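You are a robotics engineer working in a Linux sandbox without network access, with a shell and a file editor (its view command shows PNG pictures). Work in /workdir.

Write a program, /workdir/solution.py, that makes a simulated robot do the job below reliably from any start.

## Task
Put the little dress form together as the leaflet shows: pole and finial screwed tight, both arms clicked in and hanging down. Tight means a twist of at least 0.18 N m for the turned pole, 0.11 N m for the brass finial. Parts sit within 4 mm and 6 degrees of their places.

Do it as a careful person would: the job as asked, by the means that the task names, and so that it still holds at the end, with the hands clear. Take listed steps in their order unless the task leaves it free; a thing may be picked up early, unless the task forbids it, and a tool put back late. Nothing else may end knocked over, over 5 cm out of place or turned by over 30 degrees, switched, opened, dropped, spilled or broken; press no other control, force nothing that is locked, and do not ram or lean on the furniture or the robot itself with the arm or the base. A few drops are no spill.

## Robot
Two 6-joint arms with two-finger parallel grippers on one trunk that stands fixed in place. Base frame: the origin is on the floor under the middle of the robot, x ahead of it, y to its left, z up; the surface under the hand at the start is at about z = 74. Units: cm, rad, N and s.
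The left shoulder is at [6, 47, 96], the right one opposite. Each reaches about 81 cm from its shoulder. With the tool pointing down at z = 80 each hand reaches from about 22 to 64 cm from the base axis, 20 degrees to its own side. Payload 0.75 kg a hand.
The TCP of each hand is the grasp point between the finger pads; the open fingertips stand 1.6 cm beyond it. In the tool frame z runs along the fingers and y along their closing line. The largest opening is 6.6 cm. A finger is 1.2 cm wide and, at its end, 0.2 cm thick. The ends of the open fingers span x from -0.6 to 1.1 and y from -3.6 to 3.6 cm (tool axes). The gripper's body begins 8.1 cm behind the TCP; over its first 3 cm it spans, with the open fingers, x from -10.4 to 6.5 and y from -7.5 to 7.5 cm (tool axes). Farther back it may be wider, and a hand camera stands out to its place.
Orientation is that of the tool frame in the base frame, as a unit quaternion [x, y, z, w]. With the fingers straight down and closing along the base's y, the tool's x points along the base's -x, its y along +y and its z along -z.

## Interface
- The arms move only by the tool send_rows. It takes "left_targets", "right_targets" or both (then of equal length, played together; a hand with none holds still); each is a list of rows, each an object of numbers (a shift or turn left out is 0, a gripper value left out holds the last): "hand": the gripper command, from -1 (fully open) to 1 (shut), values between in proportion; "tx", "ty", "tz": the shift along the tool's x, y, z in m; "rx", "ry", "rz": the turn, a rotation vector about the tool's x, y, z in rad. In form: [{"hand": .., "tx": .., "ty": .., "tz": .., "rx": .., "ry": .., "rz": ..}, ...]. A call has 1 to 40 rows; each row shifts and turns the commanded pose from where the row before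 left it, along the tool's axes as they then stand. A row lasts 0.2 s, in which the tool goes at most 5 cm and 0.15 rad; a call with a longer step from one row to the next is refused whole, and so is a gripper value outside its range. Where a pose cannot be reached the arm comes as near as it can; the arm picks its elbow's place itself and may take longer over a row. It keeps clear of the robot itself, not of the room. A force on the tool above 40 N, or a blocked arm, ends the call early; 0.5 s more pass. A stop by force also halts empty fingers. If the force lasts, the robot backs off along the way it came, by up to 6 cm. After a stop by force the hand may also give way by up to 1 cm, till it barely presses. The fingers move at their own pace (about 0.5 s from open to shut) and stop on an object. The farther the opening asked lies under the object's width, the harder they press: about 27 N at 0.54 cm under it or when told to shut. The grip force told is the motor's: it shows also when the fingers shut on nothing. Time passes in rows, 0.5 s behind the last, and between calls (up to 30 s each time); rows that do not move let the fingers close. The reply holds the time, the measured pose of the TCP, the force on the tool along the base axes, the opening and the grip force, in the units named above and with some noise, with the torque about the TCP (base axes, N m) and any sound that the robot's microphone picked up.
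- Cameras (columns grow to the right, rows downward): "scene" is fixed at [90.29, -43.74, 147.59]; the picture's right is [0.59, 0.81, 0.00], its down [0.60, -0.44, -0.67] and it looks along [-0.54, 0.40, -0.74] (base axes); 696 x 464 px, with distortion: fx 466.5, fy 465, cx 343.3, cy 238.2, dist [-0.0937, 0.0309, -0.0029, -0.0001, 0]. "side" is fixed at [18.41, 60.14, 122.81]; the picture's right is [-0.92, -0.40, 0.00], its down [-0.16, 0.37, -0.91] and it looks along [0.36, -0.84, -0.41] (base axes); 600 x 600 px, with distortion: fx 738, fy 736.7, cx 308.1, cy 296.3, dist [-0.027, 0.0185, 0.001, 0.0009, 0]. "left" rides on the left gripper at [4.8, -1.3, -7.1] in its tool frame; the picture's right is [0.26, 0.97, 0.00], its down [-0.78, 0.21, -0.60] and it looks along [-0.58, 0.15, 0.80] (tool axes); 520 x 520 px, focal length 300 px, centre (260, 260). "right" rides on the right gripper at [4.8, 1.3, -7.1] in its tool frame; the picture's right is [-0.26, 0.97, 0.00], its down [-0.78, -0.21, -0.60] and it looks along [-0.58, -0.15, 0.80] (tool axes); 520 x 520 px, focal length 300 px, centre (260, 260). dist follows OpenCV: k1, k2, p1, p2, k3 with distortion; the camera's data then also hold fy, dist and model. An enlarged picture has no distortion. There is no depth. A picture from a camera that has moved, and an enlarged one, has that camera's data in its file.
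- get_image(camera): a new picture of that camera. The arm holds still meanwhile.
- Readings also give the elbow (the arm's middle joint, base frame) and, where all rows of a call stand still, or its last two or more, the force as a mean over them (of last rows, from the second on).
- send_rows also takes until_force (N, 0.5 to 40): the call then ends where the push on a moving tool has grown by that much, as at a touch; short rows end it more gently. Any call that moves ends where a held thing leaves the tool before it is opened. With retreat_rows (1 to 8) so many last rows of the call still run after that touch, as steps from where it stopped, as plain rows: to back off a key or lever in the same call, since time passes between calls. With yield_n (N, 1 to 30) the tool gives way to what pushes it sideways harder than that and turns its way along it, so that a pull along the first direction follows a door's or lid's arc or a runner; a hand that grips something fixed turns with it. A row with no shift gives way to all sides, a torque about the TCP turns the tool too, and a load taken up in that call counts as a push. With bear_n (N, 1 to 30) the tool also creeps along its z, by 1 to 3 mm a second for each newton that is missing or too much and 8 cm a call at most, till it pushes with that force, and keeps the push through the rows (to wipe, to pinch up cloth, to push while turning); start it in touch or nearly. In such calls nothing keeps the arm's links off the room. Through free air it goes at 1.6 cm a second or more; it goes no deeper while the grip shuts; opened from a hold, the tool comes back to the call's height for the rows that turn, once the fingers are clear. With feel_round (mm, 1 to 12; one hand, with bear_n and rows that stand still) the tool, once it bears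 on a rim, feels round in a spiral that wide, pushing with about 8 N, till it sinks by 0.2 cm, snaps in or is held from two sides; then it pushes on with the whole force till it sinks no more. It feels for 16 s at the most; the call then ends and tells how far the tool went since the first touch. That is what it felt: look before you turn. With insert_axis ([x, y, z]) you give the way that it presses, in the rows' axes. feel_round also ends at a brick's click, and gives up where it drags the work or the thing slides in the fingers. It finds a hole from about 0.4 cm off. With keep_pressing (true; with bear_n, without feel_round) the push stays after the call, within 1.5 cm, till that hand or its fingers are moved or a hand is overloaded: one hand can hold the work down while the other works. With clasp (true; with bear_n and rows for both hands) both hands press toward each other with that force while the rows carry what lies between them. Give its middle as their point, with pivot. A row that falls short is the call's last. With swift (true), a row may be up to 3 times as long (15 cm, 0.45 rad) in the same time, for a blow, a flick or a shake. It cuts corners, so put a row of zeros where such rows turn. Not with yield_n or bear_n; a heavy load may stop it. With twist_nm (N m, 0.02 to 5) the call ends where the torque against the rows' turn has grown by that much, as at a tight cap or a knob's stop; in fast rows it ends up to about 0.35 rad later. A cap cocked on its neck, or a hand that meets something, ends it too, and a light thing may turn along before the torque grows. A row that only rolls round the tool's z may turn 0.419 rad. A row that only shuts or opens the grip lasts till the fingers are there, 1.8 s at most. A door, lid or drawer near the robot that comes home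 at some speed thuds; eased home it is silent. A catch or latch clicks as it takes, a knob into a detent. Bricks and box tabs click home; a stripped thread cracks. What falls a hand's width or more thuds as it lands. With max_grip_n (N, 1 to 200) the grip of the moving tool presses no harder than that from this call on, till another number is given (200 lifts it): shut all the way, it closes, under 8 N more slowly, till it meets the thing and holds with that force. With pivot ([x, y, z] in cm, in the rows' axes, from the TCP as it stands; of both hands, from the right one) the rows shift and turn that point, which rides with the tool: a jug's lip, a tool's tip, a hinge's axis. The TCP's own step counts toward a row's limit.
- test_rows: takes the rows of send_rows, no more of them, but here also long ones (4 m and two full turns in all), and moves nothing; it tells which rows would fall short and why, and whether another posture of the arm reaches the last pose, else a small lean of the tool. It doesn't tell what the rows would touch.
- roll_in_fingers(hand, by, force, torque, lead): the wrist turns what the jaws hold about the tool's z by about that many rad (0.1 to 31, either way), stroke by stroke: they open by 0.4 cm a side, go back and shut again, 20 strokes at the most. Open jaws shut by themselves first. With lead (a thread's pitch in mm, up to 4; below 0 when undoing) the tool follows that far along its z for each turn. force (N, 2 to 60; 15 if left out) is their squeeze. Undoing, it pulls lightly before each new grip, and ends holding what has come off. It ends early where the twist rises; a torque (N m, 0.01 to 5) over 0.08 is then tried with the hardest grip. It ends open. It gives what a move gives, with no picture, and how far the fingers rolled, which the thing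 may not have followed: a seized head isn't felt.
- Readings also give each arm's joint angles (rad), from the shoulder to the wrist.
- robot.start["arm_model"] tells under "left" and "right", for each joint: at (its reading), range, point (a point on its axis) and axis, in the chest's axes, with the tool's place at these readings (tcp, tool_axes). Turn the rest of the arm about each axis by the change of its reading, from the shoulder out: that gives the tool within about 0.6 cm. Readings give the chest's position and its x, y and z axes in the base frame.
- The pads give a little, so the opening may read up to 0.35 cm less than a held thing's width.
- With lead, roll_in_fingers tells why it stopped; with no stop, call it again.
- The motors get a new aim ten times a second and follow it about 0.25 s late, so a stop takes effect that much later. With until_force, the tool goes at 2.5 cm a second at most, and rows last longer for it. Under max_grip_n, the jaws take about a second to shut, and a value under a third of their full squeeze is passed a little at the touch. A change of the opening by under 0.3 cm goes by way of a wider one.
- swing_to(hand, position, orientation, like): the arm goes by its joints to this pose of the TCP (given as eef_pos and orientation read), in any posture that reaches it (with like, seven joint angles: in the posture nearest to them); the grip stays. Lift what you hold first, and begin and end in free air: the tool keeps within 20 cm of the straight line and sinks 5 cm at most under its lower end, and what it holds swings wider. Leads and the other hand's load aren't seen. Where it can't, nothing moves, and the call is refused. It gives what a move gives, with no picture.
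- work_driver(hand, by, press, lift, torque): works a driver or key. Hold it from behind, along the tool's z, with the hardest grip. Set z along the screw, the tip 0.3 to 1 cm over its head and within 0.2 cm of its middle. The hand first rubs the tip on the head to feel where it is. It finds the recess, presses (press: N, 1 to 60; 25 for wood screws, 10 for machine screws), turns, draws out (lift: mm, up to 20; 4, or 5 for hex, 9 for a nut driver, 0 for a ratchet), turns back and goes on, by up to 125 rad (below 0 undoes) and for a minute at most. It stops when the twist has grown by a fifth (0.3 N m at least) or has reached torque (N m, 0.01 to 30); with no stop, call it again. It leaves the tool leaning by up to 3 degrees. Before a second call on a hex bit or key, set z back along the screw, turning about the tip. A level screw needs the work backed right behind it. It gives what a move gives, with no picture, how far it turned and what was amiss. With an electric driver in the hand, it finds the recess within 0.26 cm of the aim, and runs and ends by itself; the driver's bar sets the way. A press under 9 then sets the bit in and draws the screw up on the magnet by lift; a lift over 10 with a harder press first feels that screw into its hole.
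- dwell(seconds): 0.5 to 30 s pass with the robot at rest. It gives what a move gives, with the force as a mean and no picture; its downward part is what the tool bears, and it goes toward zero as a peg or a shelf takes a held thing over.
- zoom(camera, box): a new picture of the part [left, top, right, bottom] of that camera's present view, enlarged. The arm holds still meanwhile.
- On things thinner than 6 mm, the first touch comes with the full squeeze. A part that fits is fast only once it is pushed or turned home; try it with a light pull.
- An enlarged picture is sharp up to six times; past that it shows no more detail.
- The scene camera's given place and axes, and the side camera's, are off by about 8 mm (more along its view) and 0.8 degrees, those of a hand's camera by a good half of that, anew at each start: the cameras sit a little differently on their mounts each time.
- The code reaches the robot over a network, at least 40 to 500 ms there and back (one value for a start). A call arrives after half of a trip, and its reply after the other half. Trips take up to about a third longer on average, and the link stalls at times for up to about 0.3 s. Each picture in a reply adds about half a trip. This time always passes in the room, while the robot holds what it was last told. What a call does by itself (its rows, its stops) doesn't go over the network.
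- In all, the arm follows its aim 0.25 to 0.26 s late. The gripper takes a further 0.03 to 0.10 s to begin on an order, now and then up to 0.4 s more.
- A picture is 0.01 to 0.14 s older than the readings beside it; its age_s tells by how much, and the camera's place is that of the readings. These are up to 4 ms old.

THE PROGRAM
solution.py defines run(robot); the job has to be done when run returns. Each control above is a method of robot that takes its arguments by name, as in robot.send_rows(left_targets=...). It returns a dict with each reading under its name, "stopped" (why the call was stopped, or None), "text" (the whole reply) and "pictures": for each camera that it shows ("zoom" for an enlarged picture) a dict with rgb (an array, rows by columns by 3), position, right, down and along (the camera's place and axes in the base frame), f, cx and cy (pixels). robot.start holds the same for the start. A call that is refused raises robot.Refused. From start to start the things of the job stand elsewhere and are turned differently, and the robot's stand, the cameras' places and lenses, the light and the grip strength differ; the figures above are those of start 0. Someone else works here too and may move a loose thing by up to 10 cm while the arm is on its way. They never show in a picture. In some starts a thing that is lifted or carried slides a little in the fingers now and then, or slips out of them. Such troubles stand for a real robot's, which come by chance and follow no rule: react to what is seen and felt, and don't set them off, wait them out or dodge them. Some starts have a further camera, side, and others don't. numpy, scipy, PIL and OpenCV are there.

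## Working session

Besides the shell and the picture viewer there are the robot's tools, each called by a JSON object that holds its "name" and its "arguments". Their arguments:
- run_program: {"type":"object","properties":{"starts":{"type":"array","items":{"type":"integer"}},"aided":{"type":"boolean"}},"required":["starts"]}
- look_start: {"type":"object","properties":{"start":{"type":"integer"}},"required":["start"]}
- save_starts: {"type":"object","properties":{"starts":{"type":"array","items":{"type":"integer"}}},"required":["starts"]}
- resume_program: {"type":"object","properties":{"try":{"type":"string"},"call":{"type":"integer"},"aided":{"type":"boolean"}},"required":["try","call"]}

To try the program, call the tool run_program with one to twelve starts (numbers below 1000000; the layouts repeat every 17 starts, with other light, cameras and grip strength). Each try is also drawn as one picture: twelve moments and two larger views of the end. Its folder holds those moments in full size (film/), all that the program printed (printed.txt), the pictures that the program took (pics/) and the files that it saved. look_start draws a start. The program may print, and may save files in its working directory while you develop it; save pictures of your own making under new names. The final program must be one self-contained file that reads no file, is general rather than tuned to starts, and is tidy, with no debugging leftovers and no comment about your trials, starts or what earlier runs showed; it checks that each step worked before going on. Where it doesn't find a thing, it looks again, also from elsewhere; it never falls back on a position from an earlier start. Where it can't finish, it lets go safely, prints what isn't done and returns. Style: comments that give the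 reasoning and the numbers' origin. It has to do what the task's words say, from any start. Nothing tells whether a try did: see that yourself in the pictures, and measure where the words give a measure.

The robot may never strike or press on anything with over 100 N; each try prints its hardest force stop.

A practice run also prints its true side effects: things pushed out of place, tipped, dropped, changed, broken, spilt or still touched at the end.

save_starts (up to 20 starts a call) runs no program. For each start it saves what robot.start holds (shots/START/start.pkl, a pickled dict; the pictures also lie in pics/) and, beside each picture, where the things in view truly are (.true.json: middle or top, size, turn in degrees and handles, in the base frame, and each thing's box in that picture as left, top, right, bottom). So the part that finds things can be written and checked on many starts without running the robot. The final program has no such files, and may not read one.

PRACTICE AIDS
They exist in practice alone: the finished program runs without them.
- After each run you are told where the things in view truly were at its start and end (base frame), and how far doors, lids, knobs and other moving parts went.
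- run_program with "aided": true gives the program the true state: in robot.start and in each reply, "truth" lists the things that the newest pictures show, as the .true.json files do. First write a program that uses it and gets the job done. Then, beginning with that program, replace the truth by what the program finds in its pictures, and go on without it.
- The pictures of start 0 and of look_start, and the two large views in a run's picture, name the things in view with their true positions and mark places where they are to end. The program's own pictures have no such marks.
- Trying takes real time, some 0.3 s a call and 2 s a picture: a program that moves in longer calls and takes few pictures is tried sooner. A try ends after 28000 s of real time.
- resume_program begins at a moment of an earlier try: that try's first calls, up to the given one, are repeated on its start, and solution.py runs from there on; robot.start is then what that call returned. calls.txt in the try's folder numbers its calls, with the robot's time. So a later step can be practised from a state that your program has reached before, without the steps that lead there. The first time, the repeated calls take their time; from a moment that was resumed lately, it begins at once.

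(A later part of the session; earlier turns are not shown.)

```bash
cd /workdir && cat src/50_hand.py
```

```text
# ---------------------------------------------------------------------------------------------
# One arm with its gripper: readings, rows, and moves that make up for the joints' friction
# ---------------------------------------------------------------------------------------------
OPEN = 6.6
TIP = 1.6  # the fingertips stand this far beyond the TCP


class Trouble(Exception):
    """A step did not work out as planned."""


class Link:
    """The robot's controls. Notes what the microphone picks up, and makes a refusal a Trouble."""

    def __init__(self, robot):
        self.robot, self.start, self.sounds = robot, robot.start, []

    def __getattr__(self, control):
        def call(**arguments):
            try:
                reply = getattr(self.robot, control)(**arguments)
            except self.robot.Refused as refusal:
                raise Trouble(f"{control} was refused: {refusal}")
            self.sounds += re.findall("snap|click|pop|crack", str(reply.get("heard")))
            return reply
        return call


def finger(side):
    """A finger at no opening. Rows: z, half width, and the inner and outer face's y."""
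    sections = [(TIP, 0.65, 0, 0.2), (-1, 1.5, 0.15, 1.25), (-4.5, 2.7, 0.45, 2.4), (-6, 3.3, 0.55, 2.7),
                (-8.7, 2.4, 0.65, 2.7)]
    return Block([(x, side * y, z) for z, half, *faces in sections for x in (-half, half) for y in faces])


FINGERS = {side: finger(side) for side in (1, -1)}
# The jaws' rail, the motor housing, the camera, and the bracket on the side opposite the camera.
PALM = [box((-3.4, 3.4), (-7.5, 7.5), (-12, -8.1)), box((-3.2, 3.2), (-3.2, 3.2), (-23, -12)),
        box((3, 6.9), (-3.2, 3.2), (-11.5, -7.1)), box((-12, -3), (-2.7, 2.7), (-16.5, -10.5))]


def roomy(q):
    """How far the arm is from meeting itself: the wrist its own column or upper arm, and the
    bracket on the gripper the forearm."""
    tool, elbow, wrist, _ = chain(np.zeros(3), q)
    forearm = np.einsum("...i,...ij->...j", unit(elbow - wrist), tool[..., :3, :3])
    corners = np.array([[-12, y, HAND - 16.5] for y in (-2.7, 0, 2.7)])
    along = np.maximum(forearm @ corners.T, 0)
    bracket = np.sqrt((corners ** 2).sum(1) - along ** 2).min(-1) - 2.5
    column = np.maximum(np.linalg.norm(wrist[..., :2], axis=-1) - 12, wrist[..., 2] - 20)
    return np.minimum(bracket, np.minimum(column, np.linalg.norm(wrist, axis=-1) - 16))


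class Camera(Body):
    def __init__(self, belief, parent, local, sd, name, robot):
        super().__init__(belief, parent, local, sd)
        self.name, self.lens = name, View(robot.start["pictures"][name])

    def preview(self, pose=None):
        """A view that serves to tell where things would show."""
        self.lens.pose = self.pose if pose is None else pose
        return self.lens


class Hand:
    """Friction leaves each joint free play: it stands still while its command is within BAND
    (measured by reversing each joint) and trails by half of that while it moves. So commands lead
    by that half. A steady sag does not matter: `command` is reckoned anew from each joint that moved."""
    BAND = np.array([9, 17, 13, 3, 4, 8]) * 1e-3
    STIFFNESS = np.array([43, 265, 227, 78, 37, 10.4]) * 100  # N cm per rad, from force against lag
    GRAIN = 6e-4  # a change of a joint below this is not worth asking for
    REVERSAL = np.array([1.2, 2, 2, 4, 3, 4]) * 1e-3  # and below this not worth crossing the band for
    STRAIGHT = 0.22  # a wrist bent by less is too near its singular posture

    def __init__(self, robot, belief, side):
        self.robot, self.side, self.shoulder = robot, side, SHOULDER[side]
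        self.linkage = Linkage(belief, side)
        self.read(robot.start)
        self.command, self.way = self.joints, np.zeros(6)
        self.shut, self.held, self.way_out = False, None, None
        self.mount = inverse(self.read_pose) @ camera_pose(robot.start["pictures"][side])
        self.camera = Camera(belief, self.linkage, self.mount, [0.35] * 3 + [0.007] * 3, side, robot)

    @property
    def joints(self):
        return self.linkage.joints

    @property
    def pose(self):
        return self.linkage.pose

    def read(self, reply):
        name = self.side + "_"
        self.gap, self.grip_force = reply[name + "finger_gap"], reply[name + "grasp_force"]
        self.force, self.moment = np.array(reply[name + "wrist_force"]), np.array(reply[name + "moment"])
        self.read_pose = frame(reply[name + "eef_pos"], Rotation.from_quat(reply[name + "orientation"]).as_matrix())
        self.locate(self.read_pose, np.delete(reply[name + "joint angles"], 2) * MIRROR[self.side], 7e-4)

    def locate(self, pose, q, q_sd):
        """Joint angles from the tool's pose, which is read more finely than they are."""
        sd = np.repeat([0.015, 7e-4], 3)
        J = jacobian(self.shoulder, q) / sd[:, None]
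        error = twist_between(chain(self.shoulder, q)[0], pose) / sd
        self.linkage.moved_to(q + np.linalg.solve(J.T @ J + np.eye(6) / q_sd ** 2, J.T @ error))

    def solids(self, pose=None, gap=None):
        """The gripper as (pose, solids) pairs."""
        pose, gap = self.pose if pose is None else pose, self.gap if gap is None else gap
        return [(pose, PALM)] + [(pose @ frame((0, side * gap / 2, 0)), [f]) for side, f in FINGERS.items()]

    def postures(self, pose, spare=0.06):
        """Joint readings that bring the tool to pose, clear of the limits, the nearest first."""
        fit = [q for q in self.linkage.postures(pose)
               if (q > JOINT_LOW + spare).all() and (q < JOINT_HIGH - spare).all()
               and q[2] > 0.3 + 2 * spare and abs(q[4]) > self.STRAIGHT / 2 + 2 * spare and roomy(q) > 15 * spare]
        return sorted(fit, key=lambda q: np.abs(q - self.joints).sum())

    def posture(self, pose, near=None, spare=0.01):
        """The posture for a pose that lies on the same branch as the present one."""
        near = self.joints if near is None else near
        for q in self.postures(pose, spare):
            if np.abs(q - near).max() < 1.2:
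                return q
        raise Trouble(f"the {self.side} arm does not reach there")

    def rows(self, commands, gap=None):
        poses = chain(self.shoulder, np.array([self.command, *commands]))[0]
        rows = []
        for before, after in zip(poses, poses[1:]):
            step = inverse(before) @ after
            rows.append(dict(zip(("tx", "ty", "tz", "rx", "ry", "rz"),
                                 map(float, np.r_[step[:3, 3] / 100, turn_of(step[:3, :3])]))))
        if gap is not None:
            rows[0]["hand"] = 1 - 2 * gap / OPEN
        return rows

    def send(self, rows, **options):
        for first in range(0, len(rows), 40):
            reply = self.robot.send_rows(**{self.side + "_targets": rows[first:first + 40]}, **options)
            self.read(reply)
            if reply["stopped"]:
                break
        return reply

    def follow(self, path, rest=2, gap=None):
        """Run through the postures of path, a row each, then put the commands back into the
        middle of the bands so that the joints stop creeping. Returns what is left to go."""
        start = q = self.joints
        commands, way = [], np.zeros(6)
        for goal in path:
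            moving = np.abs(goal - q) > self.GRAIN
            way = np.where(moving, np.sign(goal - q), way)
            q = np.where(moving, goal, q)
            if not commands:
                commands.append(start + way * self.BAND / 2)
            commands.append(q + way * self.BAND / 2)
        reply = self.send(self.rows(commands + commands[-1:] * rest + [q], gap))
        left = q - self.joints
        stuck = np.abs(self.joints - start) < self.GRAIN
        self.command, self.way = np.where(stuck, q, self.joints), np.zeros(6)
        if reply["stopped"]:
            self.command = self.joints
            raise Trouble(f"the {self.side} arm was stopped: {reply['stopped']}")
        return left

    def travel(self, waypoints, speed=3.5, gap=None):
        """Go through postures on straight lines of the joints, easing off at each corner."""
        path, q = [], self.joints
        for goal in waypoints:
            if q[4] * goal[4] < 0:
                # Rows cannot tell the robot which way to pass a straight wrist; a swing can.
                edge = np.sign(q[4]) * self.STRAIGHT
                before, after = (q + (goal - q) * np.clip((q[4] - e) / (q[4] - goal[4]), 0, 1) for e in (edge, -edge))
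                self.follow(path + self.eased(q, before, speed), 1, gap)
                self.swing(after)
                path, q = [], self.joints
            path += self.eased(q, goal, speed)
            q = goal
        self.follow(path, 3, gap)

    def eased(self, q, goal, speed):
        """Rows may be 5 cm and 0.15 rad long; the eased line is pi/2 faster in its middle."""
        poses = chain(self.shoulder, np.linspace(q, goal, 30))[0]
        length = max(np.linalg.norm(np.diff(poses[:, :3, 3], axis=0), axis=1).max() * 29 / speed,
                     np.linalg.norm(np.diff(poses[:, :3, :3], axis=0), axis=(1, 2)).max() * 29 / 0.18,
                     np.abs(goal - q).max() / 0.16)
        count = int(length * np.pi / 2) + 1
        return [q + (goal - q) * (1 - np.cos(np.pi * i / count)) / 2 for i in range(1, count + 1)]

    def swing(self, q):
        pose = chain(self.shoulder, q)[0]
        self.read(self.robot.swing_to(hand=self.side, position=pose[:3, 3].tolist(),
                                      orientation=Rotation.from_matrix(pose[:3, :3]).as_quat().tolist(),
                                      like=np.insert(q * MIRROR[self.side], 2, 0).tolist()))
        self.command, self.way = self.joints, np.zeros(6)

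    def line(self, goal, pace):
        """Postures along the straight line of the tool to goal, pace cm apart."""
        start, path = self.pose, [self.joints]
        twist = twist_between(start, goal)
        count = int(max(np.linalg.norm(twist[:3]) / pace, np.linalg.norm(twist[3:]) / 0.08)) + 1
        for i in range(1, count + 1):
            path.append(self.posture(nudged(start, twist * i / count), path[-1]))
        return path[1:]

    def glide(self, goal, pace=1.0):
        self.follow(self.line(goal, pace))
        return twist_between(self.pose, goal)

    def settle(self, goal, within=0.07, tries=4, lever=0.0):
        """Bring the tool to goal in free air, judged at `lever` cm beyond the TCP. The robot's
        aims scatter by about 0.5 mm, so this is partly a matter of trying again."""
        point = np.array([0, 0, lever])
        for attempt in range(tries + 1):
            off = max(np.linalg.norm(carry(goal, point) - carry(self.pose, point)),
                      5 * np.linalg.norm(twist_between(self.pose, goal)[3:]))
            if off < within or attempt == tries:
                return off
            self.glide(goal)

    def feed(self, goal, axis=None, gain=0.5):
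        """One row to goal, and the joints stay at the edges of their bands: the steadiest way to
        make a short move. Only a share of the last error is made up, since about half of it is
        scatter; none along `axis`, where it may come from a touch. Returns what is left to go."""
        expected = self.command - self.way * self.BAND / 2
        error = self.joints - expected
        if axis is not None:
            J = jacobian(self.shoulder, self.joints)
            error -= np.linalg.solve(J, np.r_[axis, 0, 0, 0]) * (axis @ J[:3] @ error)
        error *= np.where(self.way == 0, np.sign(gain), gain)
        step = self.posture(goal) - expected - error
        way = np.where(np.abs(step) > self.REVERSAL, np.sign(step), self.way)
        moves = step * way > 0
        self.command = self.command + moves * error
        command = self.command + moves * step + (way - self.way) * self.BAND / 2
        if self.send(self.rows([command]) + [{}])["stopped"]:
            self.command, self.way = self.joints, np.zeros(6)
            raise Trouble(f"the {self.side} arm met something hard")
        self.command, self.way = command, way
        return twist_between(self.pose, goal)[:3]

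    def push(self, goal, force, step=0.3, gain=0.0):
        """Go on to goal in steps; True if the push grows by `force` first. While all joints keep
        going one way their friction is steady, and the force reads to about 1 N."""
        axis = unit(goal[:3, 3] - self.pose[:3, 3])
        ahead = (goal[:3, 3] - self.linkage.tool(self.command - self.way * self.BAND / 2)[:3, 3]) @ axis
        left, free = (goal[:3, 3] - self.pose[:3, 3]) @ axis, self.force @ axis
        while left > step / 2:
            ahead -= step
            lag = self.feed(shifted(goal, -axis * ahead), axis, gain) @ axis
            before, left = left, ahead + lag
            if free - self.force @ axis > force or lag > 1 + force / 5:
                return True
            if before - left > step / 2:
                free = (free + self.force @ axis) / 2
        return False

    def roll(self, angle, **options):
        """Turn the last joint alone; rows that do only that may be 0.419 rad long."""
        count = int(abs(angle) / 0.41) + 1
        stopped = self.send([{"rz": float(angle / count)}] * count, **options)["stopped"]
        self.command = self.command + [0, 0, 0, 0, 0, angle]
        if stopped:
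            self.command, self.way = self.joints, np.zeros(6)
        return stopped

    def lean(self, force, point):
        """The change of the command that makes the arm press with this force at the point."""
        return jacobian(self.shoulder, self.joints, point)[:3].T @ force / self.STIFFNESS

    def relax(self):
        """Stop pushing."""
        q = self.joints
        self.send(self.rows([q]))
        self.command, self.way = q, np.zeros(6)

    def grip(self, gap, force=200):
        self.shut = gap == 0
        self.send([{"hand": float(1 - 2 * min(gap, OPEN) / OPEN)}], max_grip_n=force)
```

```bash
cd /workdir && cat src/60_room.py src/70_sight.py
```

```text
# ---------------------------------------------------------------------------------------------
# The room: parts, what the arms have to keep clear of, and ways through it
# ---------------------------------------------------------------------------------------------
def skin_points(solids, gap=0.7):
    """Points all over the solids, about gap apart."""
    points = []
    for solid in solids:
        rows = np.arange(len(solid.z))
        for k in np.interp(np.linspace(0, solid.run[-1], int(solid.run[-1] / gap) + 2), solid.run, rows):
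            count = max(1, int(2 * np.pi * np.interp(k, rows, solid.radius[:, 0]) / gap + 0.99))
            ring = solid.surface(np.full(count, k), np.arange(count) * 2 * np.pi / count)[0]
            points.append(carry(solid.pose, ring))
    return np.concatenate(points)


def hull_of(points):
    """A coarse convex solid round the points: their extremes in 26 directions."""
    directions = np.array([d for d in itertools.product((-1, 0, 1), repeat=3) if any(d)])
    return Block(points[np.unique((points @ directions.T).argmax(0))])


def to_segments(points, a, b):
    """Distances (n, k) of k points from n segments."""
    along = b - a
    t = np.clip(((points - a[:, None]) * along[:, None]).sum(2) / (along * along).sum(1)[:, None], 0, 1)
    return np.linalg.norm(points - a[:, None] - t[..., None] * along[:, None], axis=2)


class Part(Body):
    def __init__(self, belief, name, solids, heavy=False):
        super().__init__(belief, None, np.eye(4), np.zeros(6))
        self.name, self.solids, self.heavy, self.known = name, solids, heavy, False
        self.points = skin_points(solids)
        self.hull = hull_of(self.points)
        self.middle = (self.points.min(0) + self.points.max(0)) / 2
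        self.size = np.linalg.norm(self.points - self.middle, axis=1).max()
        self.girth = np.median(np.ptp(self.points, axis=0)) / 2

    @property
    def centre(self):
        return carry(self.pose, self.middle)

    @property
    def corners(self):
        return carry(self.pose, self.hull.corners)

    @property
    def stuffed(self):
        return self.solids[0].colour == "linen"

    def rests(self):
        """The poses in which the part is laid out, about the table's origin, without their twins."""
        if self.solids is ARM:
            # It lies with its peg level; the thick end lifts its axis by 0.022.
            rest = frame(UP * 0.99, about(1, np.pi / 2 - 0.022) @ about(2, np.pi / 2))
            rest = shifted(rest, -carry(rest @ ARM[0].pose, ARM[0].middle) * [1, 1, 0])
            return [frame(R=about(2, yaw)) @ rest for yaw in np.arange(45) * 8 * DEG]
        return [frame(R=about(2, yaw)) for yaw in np.arange(9 if self.stuffed else 1) * 20 * DEG]

    def twins(self, pose):
        """A stuffed part looks much the same after half a turn about its length."""
        axis = self.solids[0].pose
        return [pose, pose @ axis @ frame(R=about(2, np.pi)) @ inverse(axis)] if self.stuffed else [pose]

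    def tipped(self, tools, ends):
        """Whether these tool poses tip a heavy part so far that it would swivel in the fingers."""
        up = ends[0, 2, :3]
        limit = max(12 * DEG, angle_between(up, ends[1, 2, :3]) + 12 * DEG)
        return self.heavy and (tools[:, 2, :3] @ up).min() < np.cos(limit)

    def rides_on(self, other):
        node = self
        while isinstance(node, Body) and node is not other:
            node = node.parent
        return node is other


class Room:
    """Knows where things are, and plans the arms' ways between them."""
    LINK = 3.8  # radius of the arms' links
    CELL = 0.5  # of the table's map

    def __init__(self, hands, parts):
        self.hands, self.parts = hands, parts
        self.cells = grid(*BENCH, self.CELL)
        self.bare, self.clutter = np.zeros(len(self.cells), bool), np.zeros((0, 3))
        self.reaches = np.array([[52.0, 0]])  # (x, y) as far out as the table is known to be open

    @property
    def floor(self):
        """Travel stays above the cotton reels, and above the torso's height while that is not found."""
        return TABLE_Z + (3 if all(p.known for p in self.parts if p.solids is TORSO) else 22)

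    def leaflet_x(self, y):
        """The leaflet stands behind all parts, askew by a few degrees at the most."""
        return (self.reaches[:, 0] - 0.15 * np.abs(np.asarray(y)[..., None] - self.reaches[:, 1])).max(-1)

    def as_image(self, cells):
        return cells.reshape(-1, int(np.ptp(BENCH[:, 1]) / self.CELL)).astype(np.uint8)

    def pixels(self, points):
        return (points[..., 1::-1] - BENCH[0, ::-1]) / self.CELL

    def covered(self, parts, margin=0.0):
        """The table's map, marked where these parts stand."""
        image = self.as_image(np.zeros(len(self.cells)))
        for part in parts:
            cv2.fillConvexPoly(image, cv2.convexHull(np.rint(self.pixels(part.corners)).astype(np.int32)), 1)
        return cv2.distanceTransform(1 - image, cv2.DIST_L2, 5) * self.CELL <= margin

    def map_table(self, searches):
        """Find the bare table, what stands on it besides the parts, and the leaflet's foot line."""
        shown, plain = np.zeros((2, len(self.cells)))
        for search in searches:
            search.refresh()
            seen = search.view.shows(self.cells, search.robot_screens() + self.part_screens([]))
            shown += seen
            plain += seen & pick(search.plain, search.view.project(self.cells))
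        # Tall things hide what lies behind them, so a third of the views is enough.
        under_parts = self.covered(self.parts, 1.6)
        bare = cv2.morphologyEx(self.as_image(plain > shown / 3) | under_parts, cv2.MORPH_OPEN, np.ones((5, 5)))
        bare = cv2.morphologyEx(bare, cv2.MORPH_CLOSE, np.ones((3, 3)))
        islands = cv2.connectedComponents(bare, connectivity=4)[1]
        self.bare = np.isin(islands, islands[under_parts & (bare > 0)])
        outline = cv2.fillConvexPoly(0 * bare, cv2.convexHull(cv2.findNonZero(self.bare.astype(np.uint8))), 1)
        things = (cv2.erode(outline, np.ones((7, 7))) > 0) & ~self.bare & (self.as_image(shown > 0) > 0)
        things[1::2] = things[:, 1::2] = False
        # Bobbins and reels are all taken to be as high as the reels, 4.4 cm.
        self.clutter = np.vstack([self.cells[things.ravel()] + UP * z for z in (1.5, 4.4)])
        centres = np.array([p.centre for p in self.parts])
        column, row = np.rint(self.pixels(centres)).astype(int).T
        beyond = np.pad(self.bare[row.max():, column.min():column.max()], ((0, 1), (0, 0)))
        foot_line = centres[:, 0].max() + np.median(beyond.argmin(0)) * self.CELL
        self.reaches = np.array([(max(p.corners[:, 0].max() + 1, foot_line), p.centre[1]) for p in self.parts])

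    def space(self, points, but):
        """How far points over the table are from its rim and from all that stands on it."""
        free = self.bare & ~self.covered([p for p in self.parts if p.known and p not in but])
        distance = cv2.distanceTransform(np.pad(free, 1).astype(np.uint8), cv2.DIST_L2, 5) * self.CELL
        return pick(distance, self.pixels(points) + 1)

    def other(self, hand):
        return next(h for h in self.hands if h is not hand)

    def part_screens(self, but):
        return [(p.pose, p.solids) for p in self.parts if p.known and p not in but]

    def screens(self, camera, but=()):
        """All that can hide something from the camera, as (pose, solids) pairs."""
        screens = self.part_screens(but)
        for hand in self.hands:
            if hand in but:
                continue
            palm, *fingers = hand.solids()
            screens += fingers
            if hand.camera is not camera:
                _, elbow, wrist, _ = chain(hand.shoulder, hand.joints + hand.linkage.errors[:6])
                screens += [palm] + [(frame(a, turn_between(UP, unit(b - a))), [LINK_BLOCK])
                                     for a, b in ((wrist, elbow), (elbow, hand.shoulder))]
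        return screens

    def furniture(self, points, floor):
        """Distance from the table, the robot's own plate and the leaflet, which leans back."""
        x, y, z = np.moveaxis(points, -1, 0)
        plate = np.maximum(x - 19, z - 83.5)
        leaflet = np.maximum(0.9 * (self.leaflet_x(y) + 0.45 * (z - TABLE_Z) - x), z - TABLE_Z - 27)
        return np.minimum(z - floor, np.minimum(plate, leaflet))

    def obstacles(self, hand, but):
        """Points with radii: the parts, the clutter and the other arm."""
        points = [self.clutter] + [carry(p.pose, p.points) for p in self.parts
                                   if p.known and p not in but and not p.rides_on(hand.linkage)]
        radii = [np.zeros(sum(map(len, points)))]
        other = self.other(hand)
        if other not in but:
            _, elbow, wrist, _ = chain(other.shoulder, other.joints + other.linkage.errors[:6])
            links = np.vstack([np.linspace(other.shoulder, elbow, 12), np.linspace(elbow, wrist, 12)])
            shell = np.vstack([carry(pose, s.shell) for pose, solids in other.solids() for s in solids])
            points += [links, shell]
            radii += [np.full(len(links), self.LINK + 1), np.full(len(shell), 0.5)]
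        return np.vstack(points), np.concatenate(radii)

    def clearance(self, hand, postures, gap=None, load=None, but=(), floor=TABLE_Z, enough=5.0):
        """For each posture, how far the arm stays from all else, up to `enough`. `load` is a
        list of (part, its pose in the tool); what the hand holds now, if left out."""
        postures = np.atleast_2d(postures)
        tools = hand.linkage.tool(postures)
        _, elbows, wrists, _ = chain(hand.shoulder, postures + hand.linkage.errors[:6])
        if load is None:
            load = [(p, inverse(hand.pose) @ p.pose) for p in self.parts if p.rides_on(hand.linkage)]
        pieces = [(pose, s) for pose, solids in hand.solids(np.eye(4), gap) for s in solids]
        pieces += [(pose, part.hull) for part, pose in load]
        corners = np.vstack([carry(pose, s.corners) for pose, s in pieces])
        corners = np.einsum("nij,kj->nki", tools[:, :3, :3], corners) + tools[:, None, :3, 3]
        links = np.linspace(elbows, wrists, 4).swapaxes(0, 1)
        clear = np.minimum(self.furniture(corners, floor).min(1), self.furniture(links, floor).min(1) - self.LINK)
        clear = np.minimum(clear, enough)
        points, radii = self.obstacles(hand, [*but, *(part for part, _ in load)])
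        if len(points):
            clear = np.minimum(clear, (to_segments(points, elbows, wrists) - radii).min(1) - self.LINK)
            local = np.einsum("nki,nij->nkj", points - tools[:, None, :3, 3], tools[:, :3, :3])
            for pose, solid in pieces:
                box_of = carry(pose, solid.corners)
                pad = enough + radii[:, None]
                i, k = np.nonzero(((local > box_of.min(0) - pad) & (local < box_of.max(0) + pad)).all(2))
                np.minimum.at(clear, i, solid.distance(carry(inverse(pose), local[i, k])) - radii[k])
        return clear

    def raised(self, hand, q, height):
        """A posture with the tool higher up, drawn in and tipped outward as far as that takes."""
        pose = hand.linkage.tool(q)
        outward = level(heading(pose[:3, 3] - hand.shoulder))
        for inward, tip in [(0, 0), (0.3, 0.015), (0.6, 0.03), (0.9, 0.045)]:
            twist = height * np.r_[UP - inward * outward, tip * np.cross(outward, UP)]
            for higher in hand.postures(nudged(pose, twist)):
                if np.abs(higher - q).max() < 0.6 + 0.04 * height:
                    return higher
        return None

    def plan(self, hand, goal, gap=None, margin=2.5):
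        """Waypoints to goal. Near either end the way may be as tight as that end is."""
        start, floor = hand.joints, self.floor
        gap = max(hand.gap, gap or 0)
        ends = hand.linkage.tool(np.array([start, goal]))
        at_ends = self.clearance(hand, [start, goal], gap, floor=floor)

        def free(a, b):
            line = np.linspace(a, b, int(np.abs((b - a) * [60, 60, 45, 20, 20, 12]).sum() / 2.5) + 2)
            tools = hand.linkage.tool(line)
            away = (np.linalg.norm(tools[:, None, :3, 3] - ends[:, :3, 3], axis=2)
                    + 3 * np.linalg.norm(tools[:, None, :3, :3] - ends[:, :3, :3], axis=(2, 3)))
            needed = np.minimum(margin, (at_ends - 0.3 + 0.15 * away).min(1))
            if roomy(line[1:]).min() < min(roomy(start), 0) or hand.held is not None and hand.held.tipped(tools, ends):
                return False
            return all((self.clearance(hand, line[i::4], gap, floor=floor, enough=margin) >= needed[i::4]).all()
                       for i in range(min(4, len(line))))

        if free(start, goal):
            return [goal]
        outs, ins = [start], [goal]
        for height in (4, 9, 15, 22, 30):
            for ladder, end in ((outs, start), (ins, goal)):
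                higher = self.raised(hand, end, height)
                if higher is not None and free(ladder[-1], higher):
                    ladder.append(higher)
                    for i, j in itertools.product(range(len(outs)), range(len(ins))):
                        if (outs[i] is higher or ins[j] is higher) and free(outs[i], ins[j]):
                            return self.shortened(outs[:i + 1] + ins[j::-1], free)
        # Two trees of random postures grow toward each other.
        random, trees = np.random.default_rng(0), [[outs[:i + 1] for i in range(len(outs))],
                                                   [ins[:i + 1] for i in range(len(ins))]]
        for attempt in range(150):
            q = np.clip((start + goal) / 2 + [0, -0.4, 0, 0, 0, 0] + random.normal(size=6) * 0.45,
                        JOINT_LOW + [0.1, 0.1, 0.5, 0.1, 0.1, 0.1], JOINT_HIGH - 0.1)
            q[4] = np.copysign(max(abs(q[4]), hand.STRAIGHT), q[4])
            joined = []
            for tree in trees:
                branch = min(tree, key=lambda b: np.abs(b[-1] - q).sum())
                if free(branch[-1], q):
                    tree.append(branch + [q])
                    joined.append(branch)
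            if len(joined) == 2:
                return self.shortened(joined[0] + [q] + joined[1][::-1], free)
        raise Trouble(f"no free way for the {hand.side} arm")

    @staticmethod
    def shortened(way, free):
        short = [way[0]]
        for i in range(1, len(way) - 1):
            if not free(short[-1], way[i + 1]):
                short.append(way[i])
        return short[1:] + way[-1:]

    def go(self, hand, goal, gap=None):
        hand.travel(self.plan(hand, goal, gap), 3.5 if hand.held is None else 2.5, gap)


LINK_BLOCK = box((-3, 3), (-3, 3), (-3, FOREARM + 3))
# ---------------------------------------------------------------------------------------------
# Sight: aiming a camera, and feeding what it shows to the belief
# ---------------------------------------------------------------------------------------------
FOUND_PRIOR = np.diag([0.25, 0.25, 0.1, 0.015, 0.015, 0.1]) ** 2  # of a guess from a search


class Sight:
    def __init__(self, robot, belief, room):
        self.robot, self.belief, self.room = robot, belief, room
        self.fixed = [Camera(belief, None, camera_pose(picture), [0.8] * 3 + [0.012] * 3, name, robot)
                      for name, picture in robot.start["pictures"].items() if name not in SHOULDER]

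    def snap(self, camera, points=None, border=0.0):
        """A new picture, enlarged to the points and `border` cm round them if they are given."""
        lens, name, box_ = camera.preview(), camera.name, None
        if points is not None:
            pixel = np.clip(lens.project(points), 0, lens.size)
            border = border * lens.focal / np.linalg.norm(np.mean(points, 0) - lens.eye)
            # Enlarged pictures keep the camera's proportions, and are sharp up to six times.
            part = max(((np.ptp(pixel, axis=0) + 2 * border) / lens.size).max(), 1 / 6)
            if part < 0.85:
                half = lens.size * part / 2
                middle = np.clip((pixel.min(0) + pixel.max(0)) / 2, half, lens.size - half)
                box_ = [int(round(v)) for v in np.r_[middle - half, middle + half]]
        if box_ is None:
            picture = self.robot.get_image(camera=name)["pictures"][name]
        else:
            picture = self.robot.zoom(camera=name, box=box_)["pictures"]["zoom"]
        for hand in self.room.hands:
            if hand.camera is camera:
                hand.locate(camera_pose(picture) @ inverse(hand.mount), hand.joints, 0.01)
        view = View(picture)
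        view.camera, view.pose = camera, camera.pose
        view.joints = None if camera.parent is None else camera.parent.joints
        return view

    def relative(self, part, node):
        """How the part's pose, seen from a camera or another node, depends on the state."""
        point = part.pose[:3, 3]
        return part.sensitivity(point) - node.sensitivity(point)

    def doubt(self, part, node, point=None):
        """The largest standard deviation of where a point of the part is, seen from node."""
        point = part.centre if point is None else point
        spread = self.belief.spread(part.sensitivity(point) - node.sensitivity(point))
        return np.sqrt(np.linalg.eigvalsh(spread[:3, :3])[-1])

    def fit(self, view, part):
        view.pose = view.camera.pose
        return Fit(view, part.solids, part.pose, self.belief.spread(self.relative(part, view.camera)),
                   self.room.screens(view.camera, [part]))

    def take_in(self, view, part, fit):
        """A whole fit may be off by 0.2 mm and 4 mrad, and its size tells the distance to 0.4 %."""
        along = np.r_[(part.pose[:3, 3] - view.eye) * 0.004, 0, 0, 0]
        slop = np.diag([0.02] * 3 + [0.004] * 3) ** 2 + np.outer(along, along)
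        fade = np.linalg.inv(np.eye(6) + fit.information @ slop)
        self.belief.update(self.relative(part, view.camera), fade @ fit.information, fade @ fit.evidence)
        view.pose = view.camera.pose

    def measure(self, view, part):
        """True if the part shows where it is believed to be, False if not, None if it is hidden."""
        middle = view.project(part.centre)
        reach = part.size * view.focal / np.linalg.norm(part.centre - view.eye)
        if (middle < -reach).any() or (middle > view.size + reach).any() or \
                (part.centre - view.eye) @ view.pose[:3, 2] < 2:
            return None
        fit = self.fit(view, part)
        if fit.count < (20 if fit.share > 0.25 else 60):
            return None
        if fit.support < 0.62 or fit.surprise > 35:
            return False
        # Where the search was wide, a partial match may well be something else.
        if self.doubt(part, view.camera) > 0.3 * part.girth and (fit.share < 0.7 or fit.support < 0.75):
            return None
        self.take_in(view, part, fit)
        return True

    def measure_all(self, view, first=()):
        """Fit every known part. Large, hard and well-known ones go first and steady the others.
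        If most of those then fail, the first match was a false one and is taken back."""
        parts = sorted((p for p in self.room.parts if p.known),
                       key=lambda p: self.doubt(p, view.camera) / p.girth * (1 + 2 * p.stuffed) - 0.02 * (p in first))
        saved, loose = self.belief.save(), {p: self.doubt(p, view.camera) > 0.4 for p in parts}
        for _ in range(3):
            seen = {part: self.measure(view, part) for part in parts}
            shown = [part for part in parts if seen[part]]
            if not shown or not loose[shown[0]] or list(seen.values()).count(False) <= len(shown):
                return seen
            self.belief.restore(saved)
            parts.append(parts.pop(parts.index(shown[0])))
        return dict.fromkeys(parts)

    def look(self, camera, *parts, points=None):
        """Take a picture of these parts, or of these points on them, and tell which showed."""
        if points is None and parts:
            points = np.vstack([p.corners for p in parts])
        border = 0.6 + 2.5 * max((self.doubt(p, camera) for p in parts), default=0)
        seen = self.measure_all(self.snap(camera, points, border), parts)
        return [seen[part] for part in parts]

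    def scan(self, camera, points=None):
        """Take a wide view, measure the known parts in it and make it ready for searching."""
        view = self.snap(camera, points, 2)
        seen = self.measure_all(view)
        search = Search(view, self.room.screens(camera, self.room.parts))
        search.seen = seen
        return search

    def judge(self, part, pose, searches):
        """(weight of evidence, mean edge support, mean colour match, fitted pose) over the views."""
        rows, screens = [], self.room.part_screens([part])
        for search in searches:
            hiding = search.robot_screens() + screens
            if search.view.shows(carry(pose, part.hull.corners), hiding).mean() > 0.3:
                fit = Fit(search.view, part.solids, pose, FOUND_PRIOR, hiding)
                if fit.share > 0.4 and fit.count >= 15:
                    rows.append([fit.share, fit.edges.px_per_cm, fit.support, search.colour_match(part.solids, fit.pose, hiding),
                                 *fit.twist * [1, 1, 0, 0, 0, 1]])
        if not rows:
            return 0, 0, 0, pose
        rows = np.array(rows)
        support, tint, *twist = np.average(rows[:, 2:], 0, rows[:, 0] * np.minimum(rows[:, 1], 16))
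        return rows[:, 0].sum(), support, tint, nudged(pose, np.array(twist))

    def find(self, part, searches, evidence=1.6, sweep=True):
        """Search the views for a loose part. What one of them suggests must hold up in all."""
        others = [p for p in self.room.parts if p.known and not p.rides_on(part)]
        candidates = [(1, part.pose)] if part.known else []
        for search in searches:
            search.refresh()
        for search in searches[:6 * sweep]:
            for guess in search.guesses(part.solids, part.rests(), [p.corners for p in others]):
                _, support, tint, pose = self.judge(part, guess, [search])
                points = carry(pose, part.points)
                if support > 0.55 and tint > 0.3 and \
                        all(p.hull.distance(carry(inverse(p.pose), points)).min() > -0.3 for p in others):
                    candidates.append((support, pose))
        twins = [twin for pose in distinct(candidates, 5) for twin in part.twins(pose)]
        for keep in (3, 1):
            verdicts = [self.judge(part, pose, searches) for pose in twins]
            verdicts = sorted((v for v in verdicts if v[0] >= evidence), key=lambda v: -v[1] - 0.6 * v[2])[:keep]
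            twins = [v[3] for v in verdicts]
        if not verdicts:
            return False
        _, support, tint, pose = verdicts[0]
        if support < (0.62 if part.stuffed else 0.76) or support + 0.6 * tint < 1.0:
            return False
        part.put(None, pose, [0.8, 0.8, 0.02, *[0.015 if part.solids is ARM else 0.001] * 2, 0.06])
        part.known = True
        return True

    def viewpoints(self, hand, target, distances, rolls=(0,)):
        """(posture, direction from target to camera, distance) that put target a little above
        the picture's middle, where the fingers are not."""
        mount = hand.camera.local
        ray = mount[:3, :3] @ unit([0, -0.22, 1])
        across = unit(np.array([0, 1, 0]) - ray * ray[1])
        in_tool = np.c_[np.cross(across, ray), across, ray]
        outward = heading(target - hand.shoulder)
        for azimuth, elevation, distance, roll in itertools.product(
                outward + np.arange(-120, 121, 20) * DEG, np.arange(12, 90, 12) * DEG, distances, rolls):
            axes = tool_axes(azimuth, np.pi / 2 - elevation, roll)
            R = axes @ in_tool.T
            for q in hand.postures(frame(target - distance * axes[:, 2] - R @ mount[:3, 3], R)):
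                yield q, -axes[:, 2], distance

    def aim(self, hand, points, distance, dislike, rolls=(0,), but=()):
        """Move to the least disliked viewpoint that shows most of the points."""
        points = np.atleast_2d(points)
        distances = distance * np.array([1, 1.3, 1.7])
        options = [(dislike(direction) + 0.8 * np.log(far / distance) + 0.06 * np.abs(q - hand.joints).sum()
                    + 0.15 * abs(q[3]) + 0.3 * (q[4] < 0), q)
                   for q, direction, far in self.viewpoints(hand, points.mean(0), distances, rolls)]
        screens = self.room.screens(hand.camera, [hand, *but])
        ways_tried = 0
        for _, q in sorted(options, key=lambda option: option[0]):
            tool = hand.linkage.tool(q)
            if hand.camera.preview(tool @ hand.camera.local).shows(points, screens).mean() < 0.7 or \
                    self.room.clearance(hand, q, OPEN, floor=self.room.floor - 0.5, enough=3.5)[0] < 3:
                continue
            try:
                way = self.room.plan(hand, q, OPEN)
            except Trouble:
                ways_tried += 1
                if ways_tried > 3:
                    break
                continue
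            hand.travel(way, gap=OPEN)
            return True
        return False


def from_about(azimuth, elevation):
    """A dislike for viewpoints: their angle from this direction, as seen from the target."""
    wish = level(azimuth) * np.cos(elevation) + UP * np.sin(elevation)
    return lambda direction: 1.5 * angle_between(direction, wish)
```

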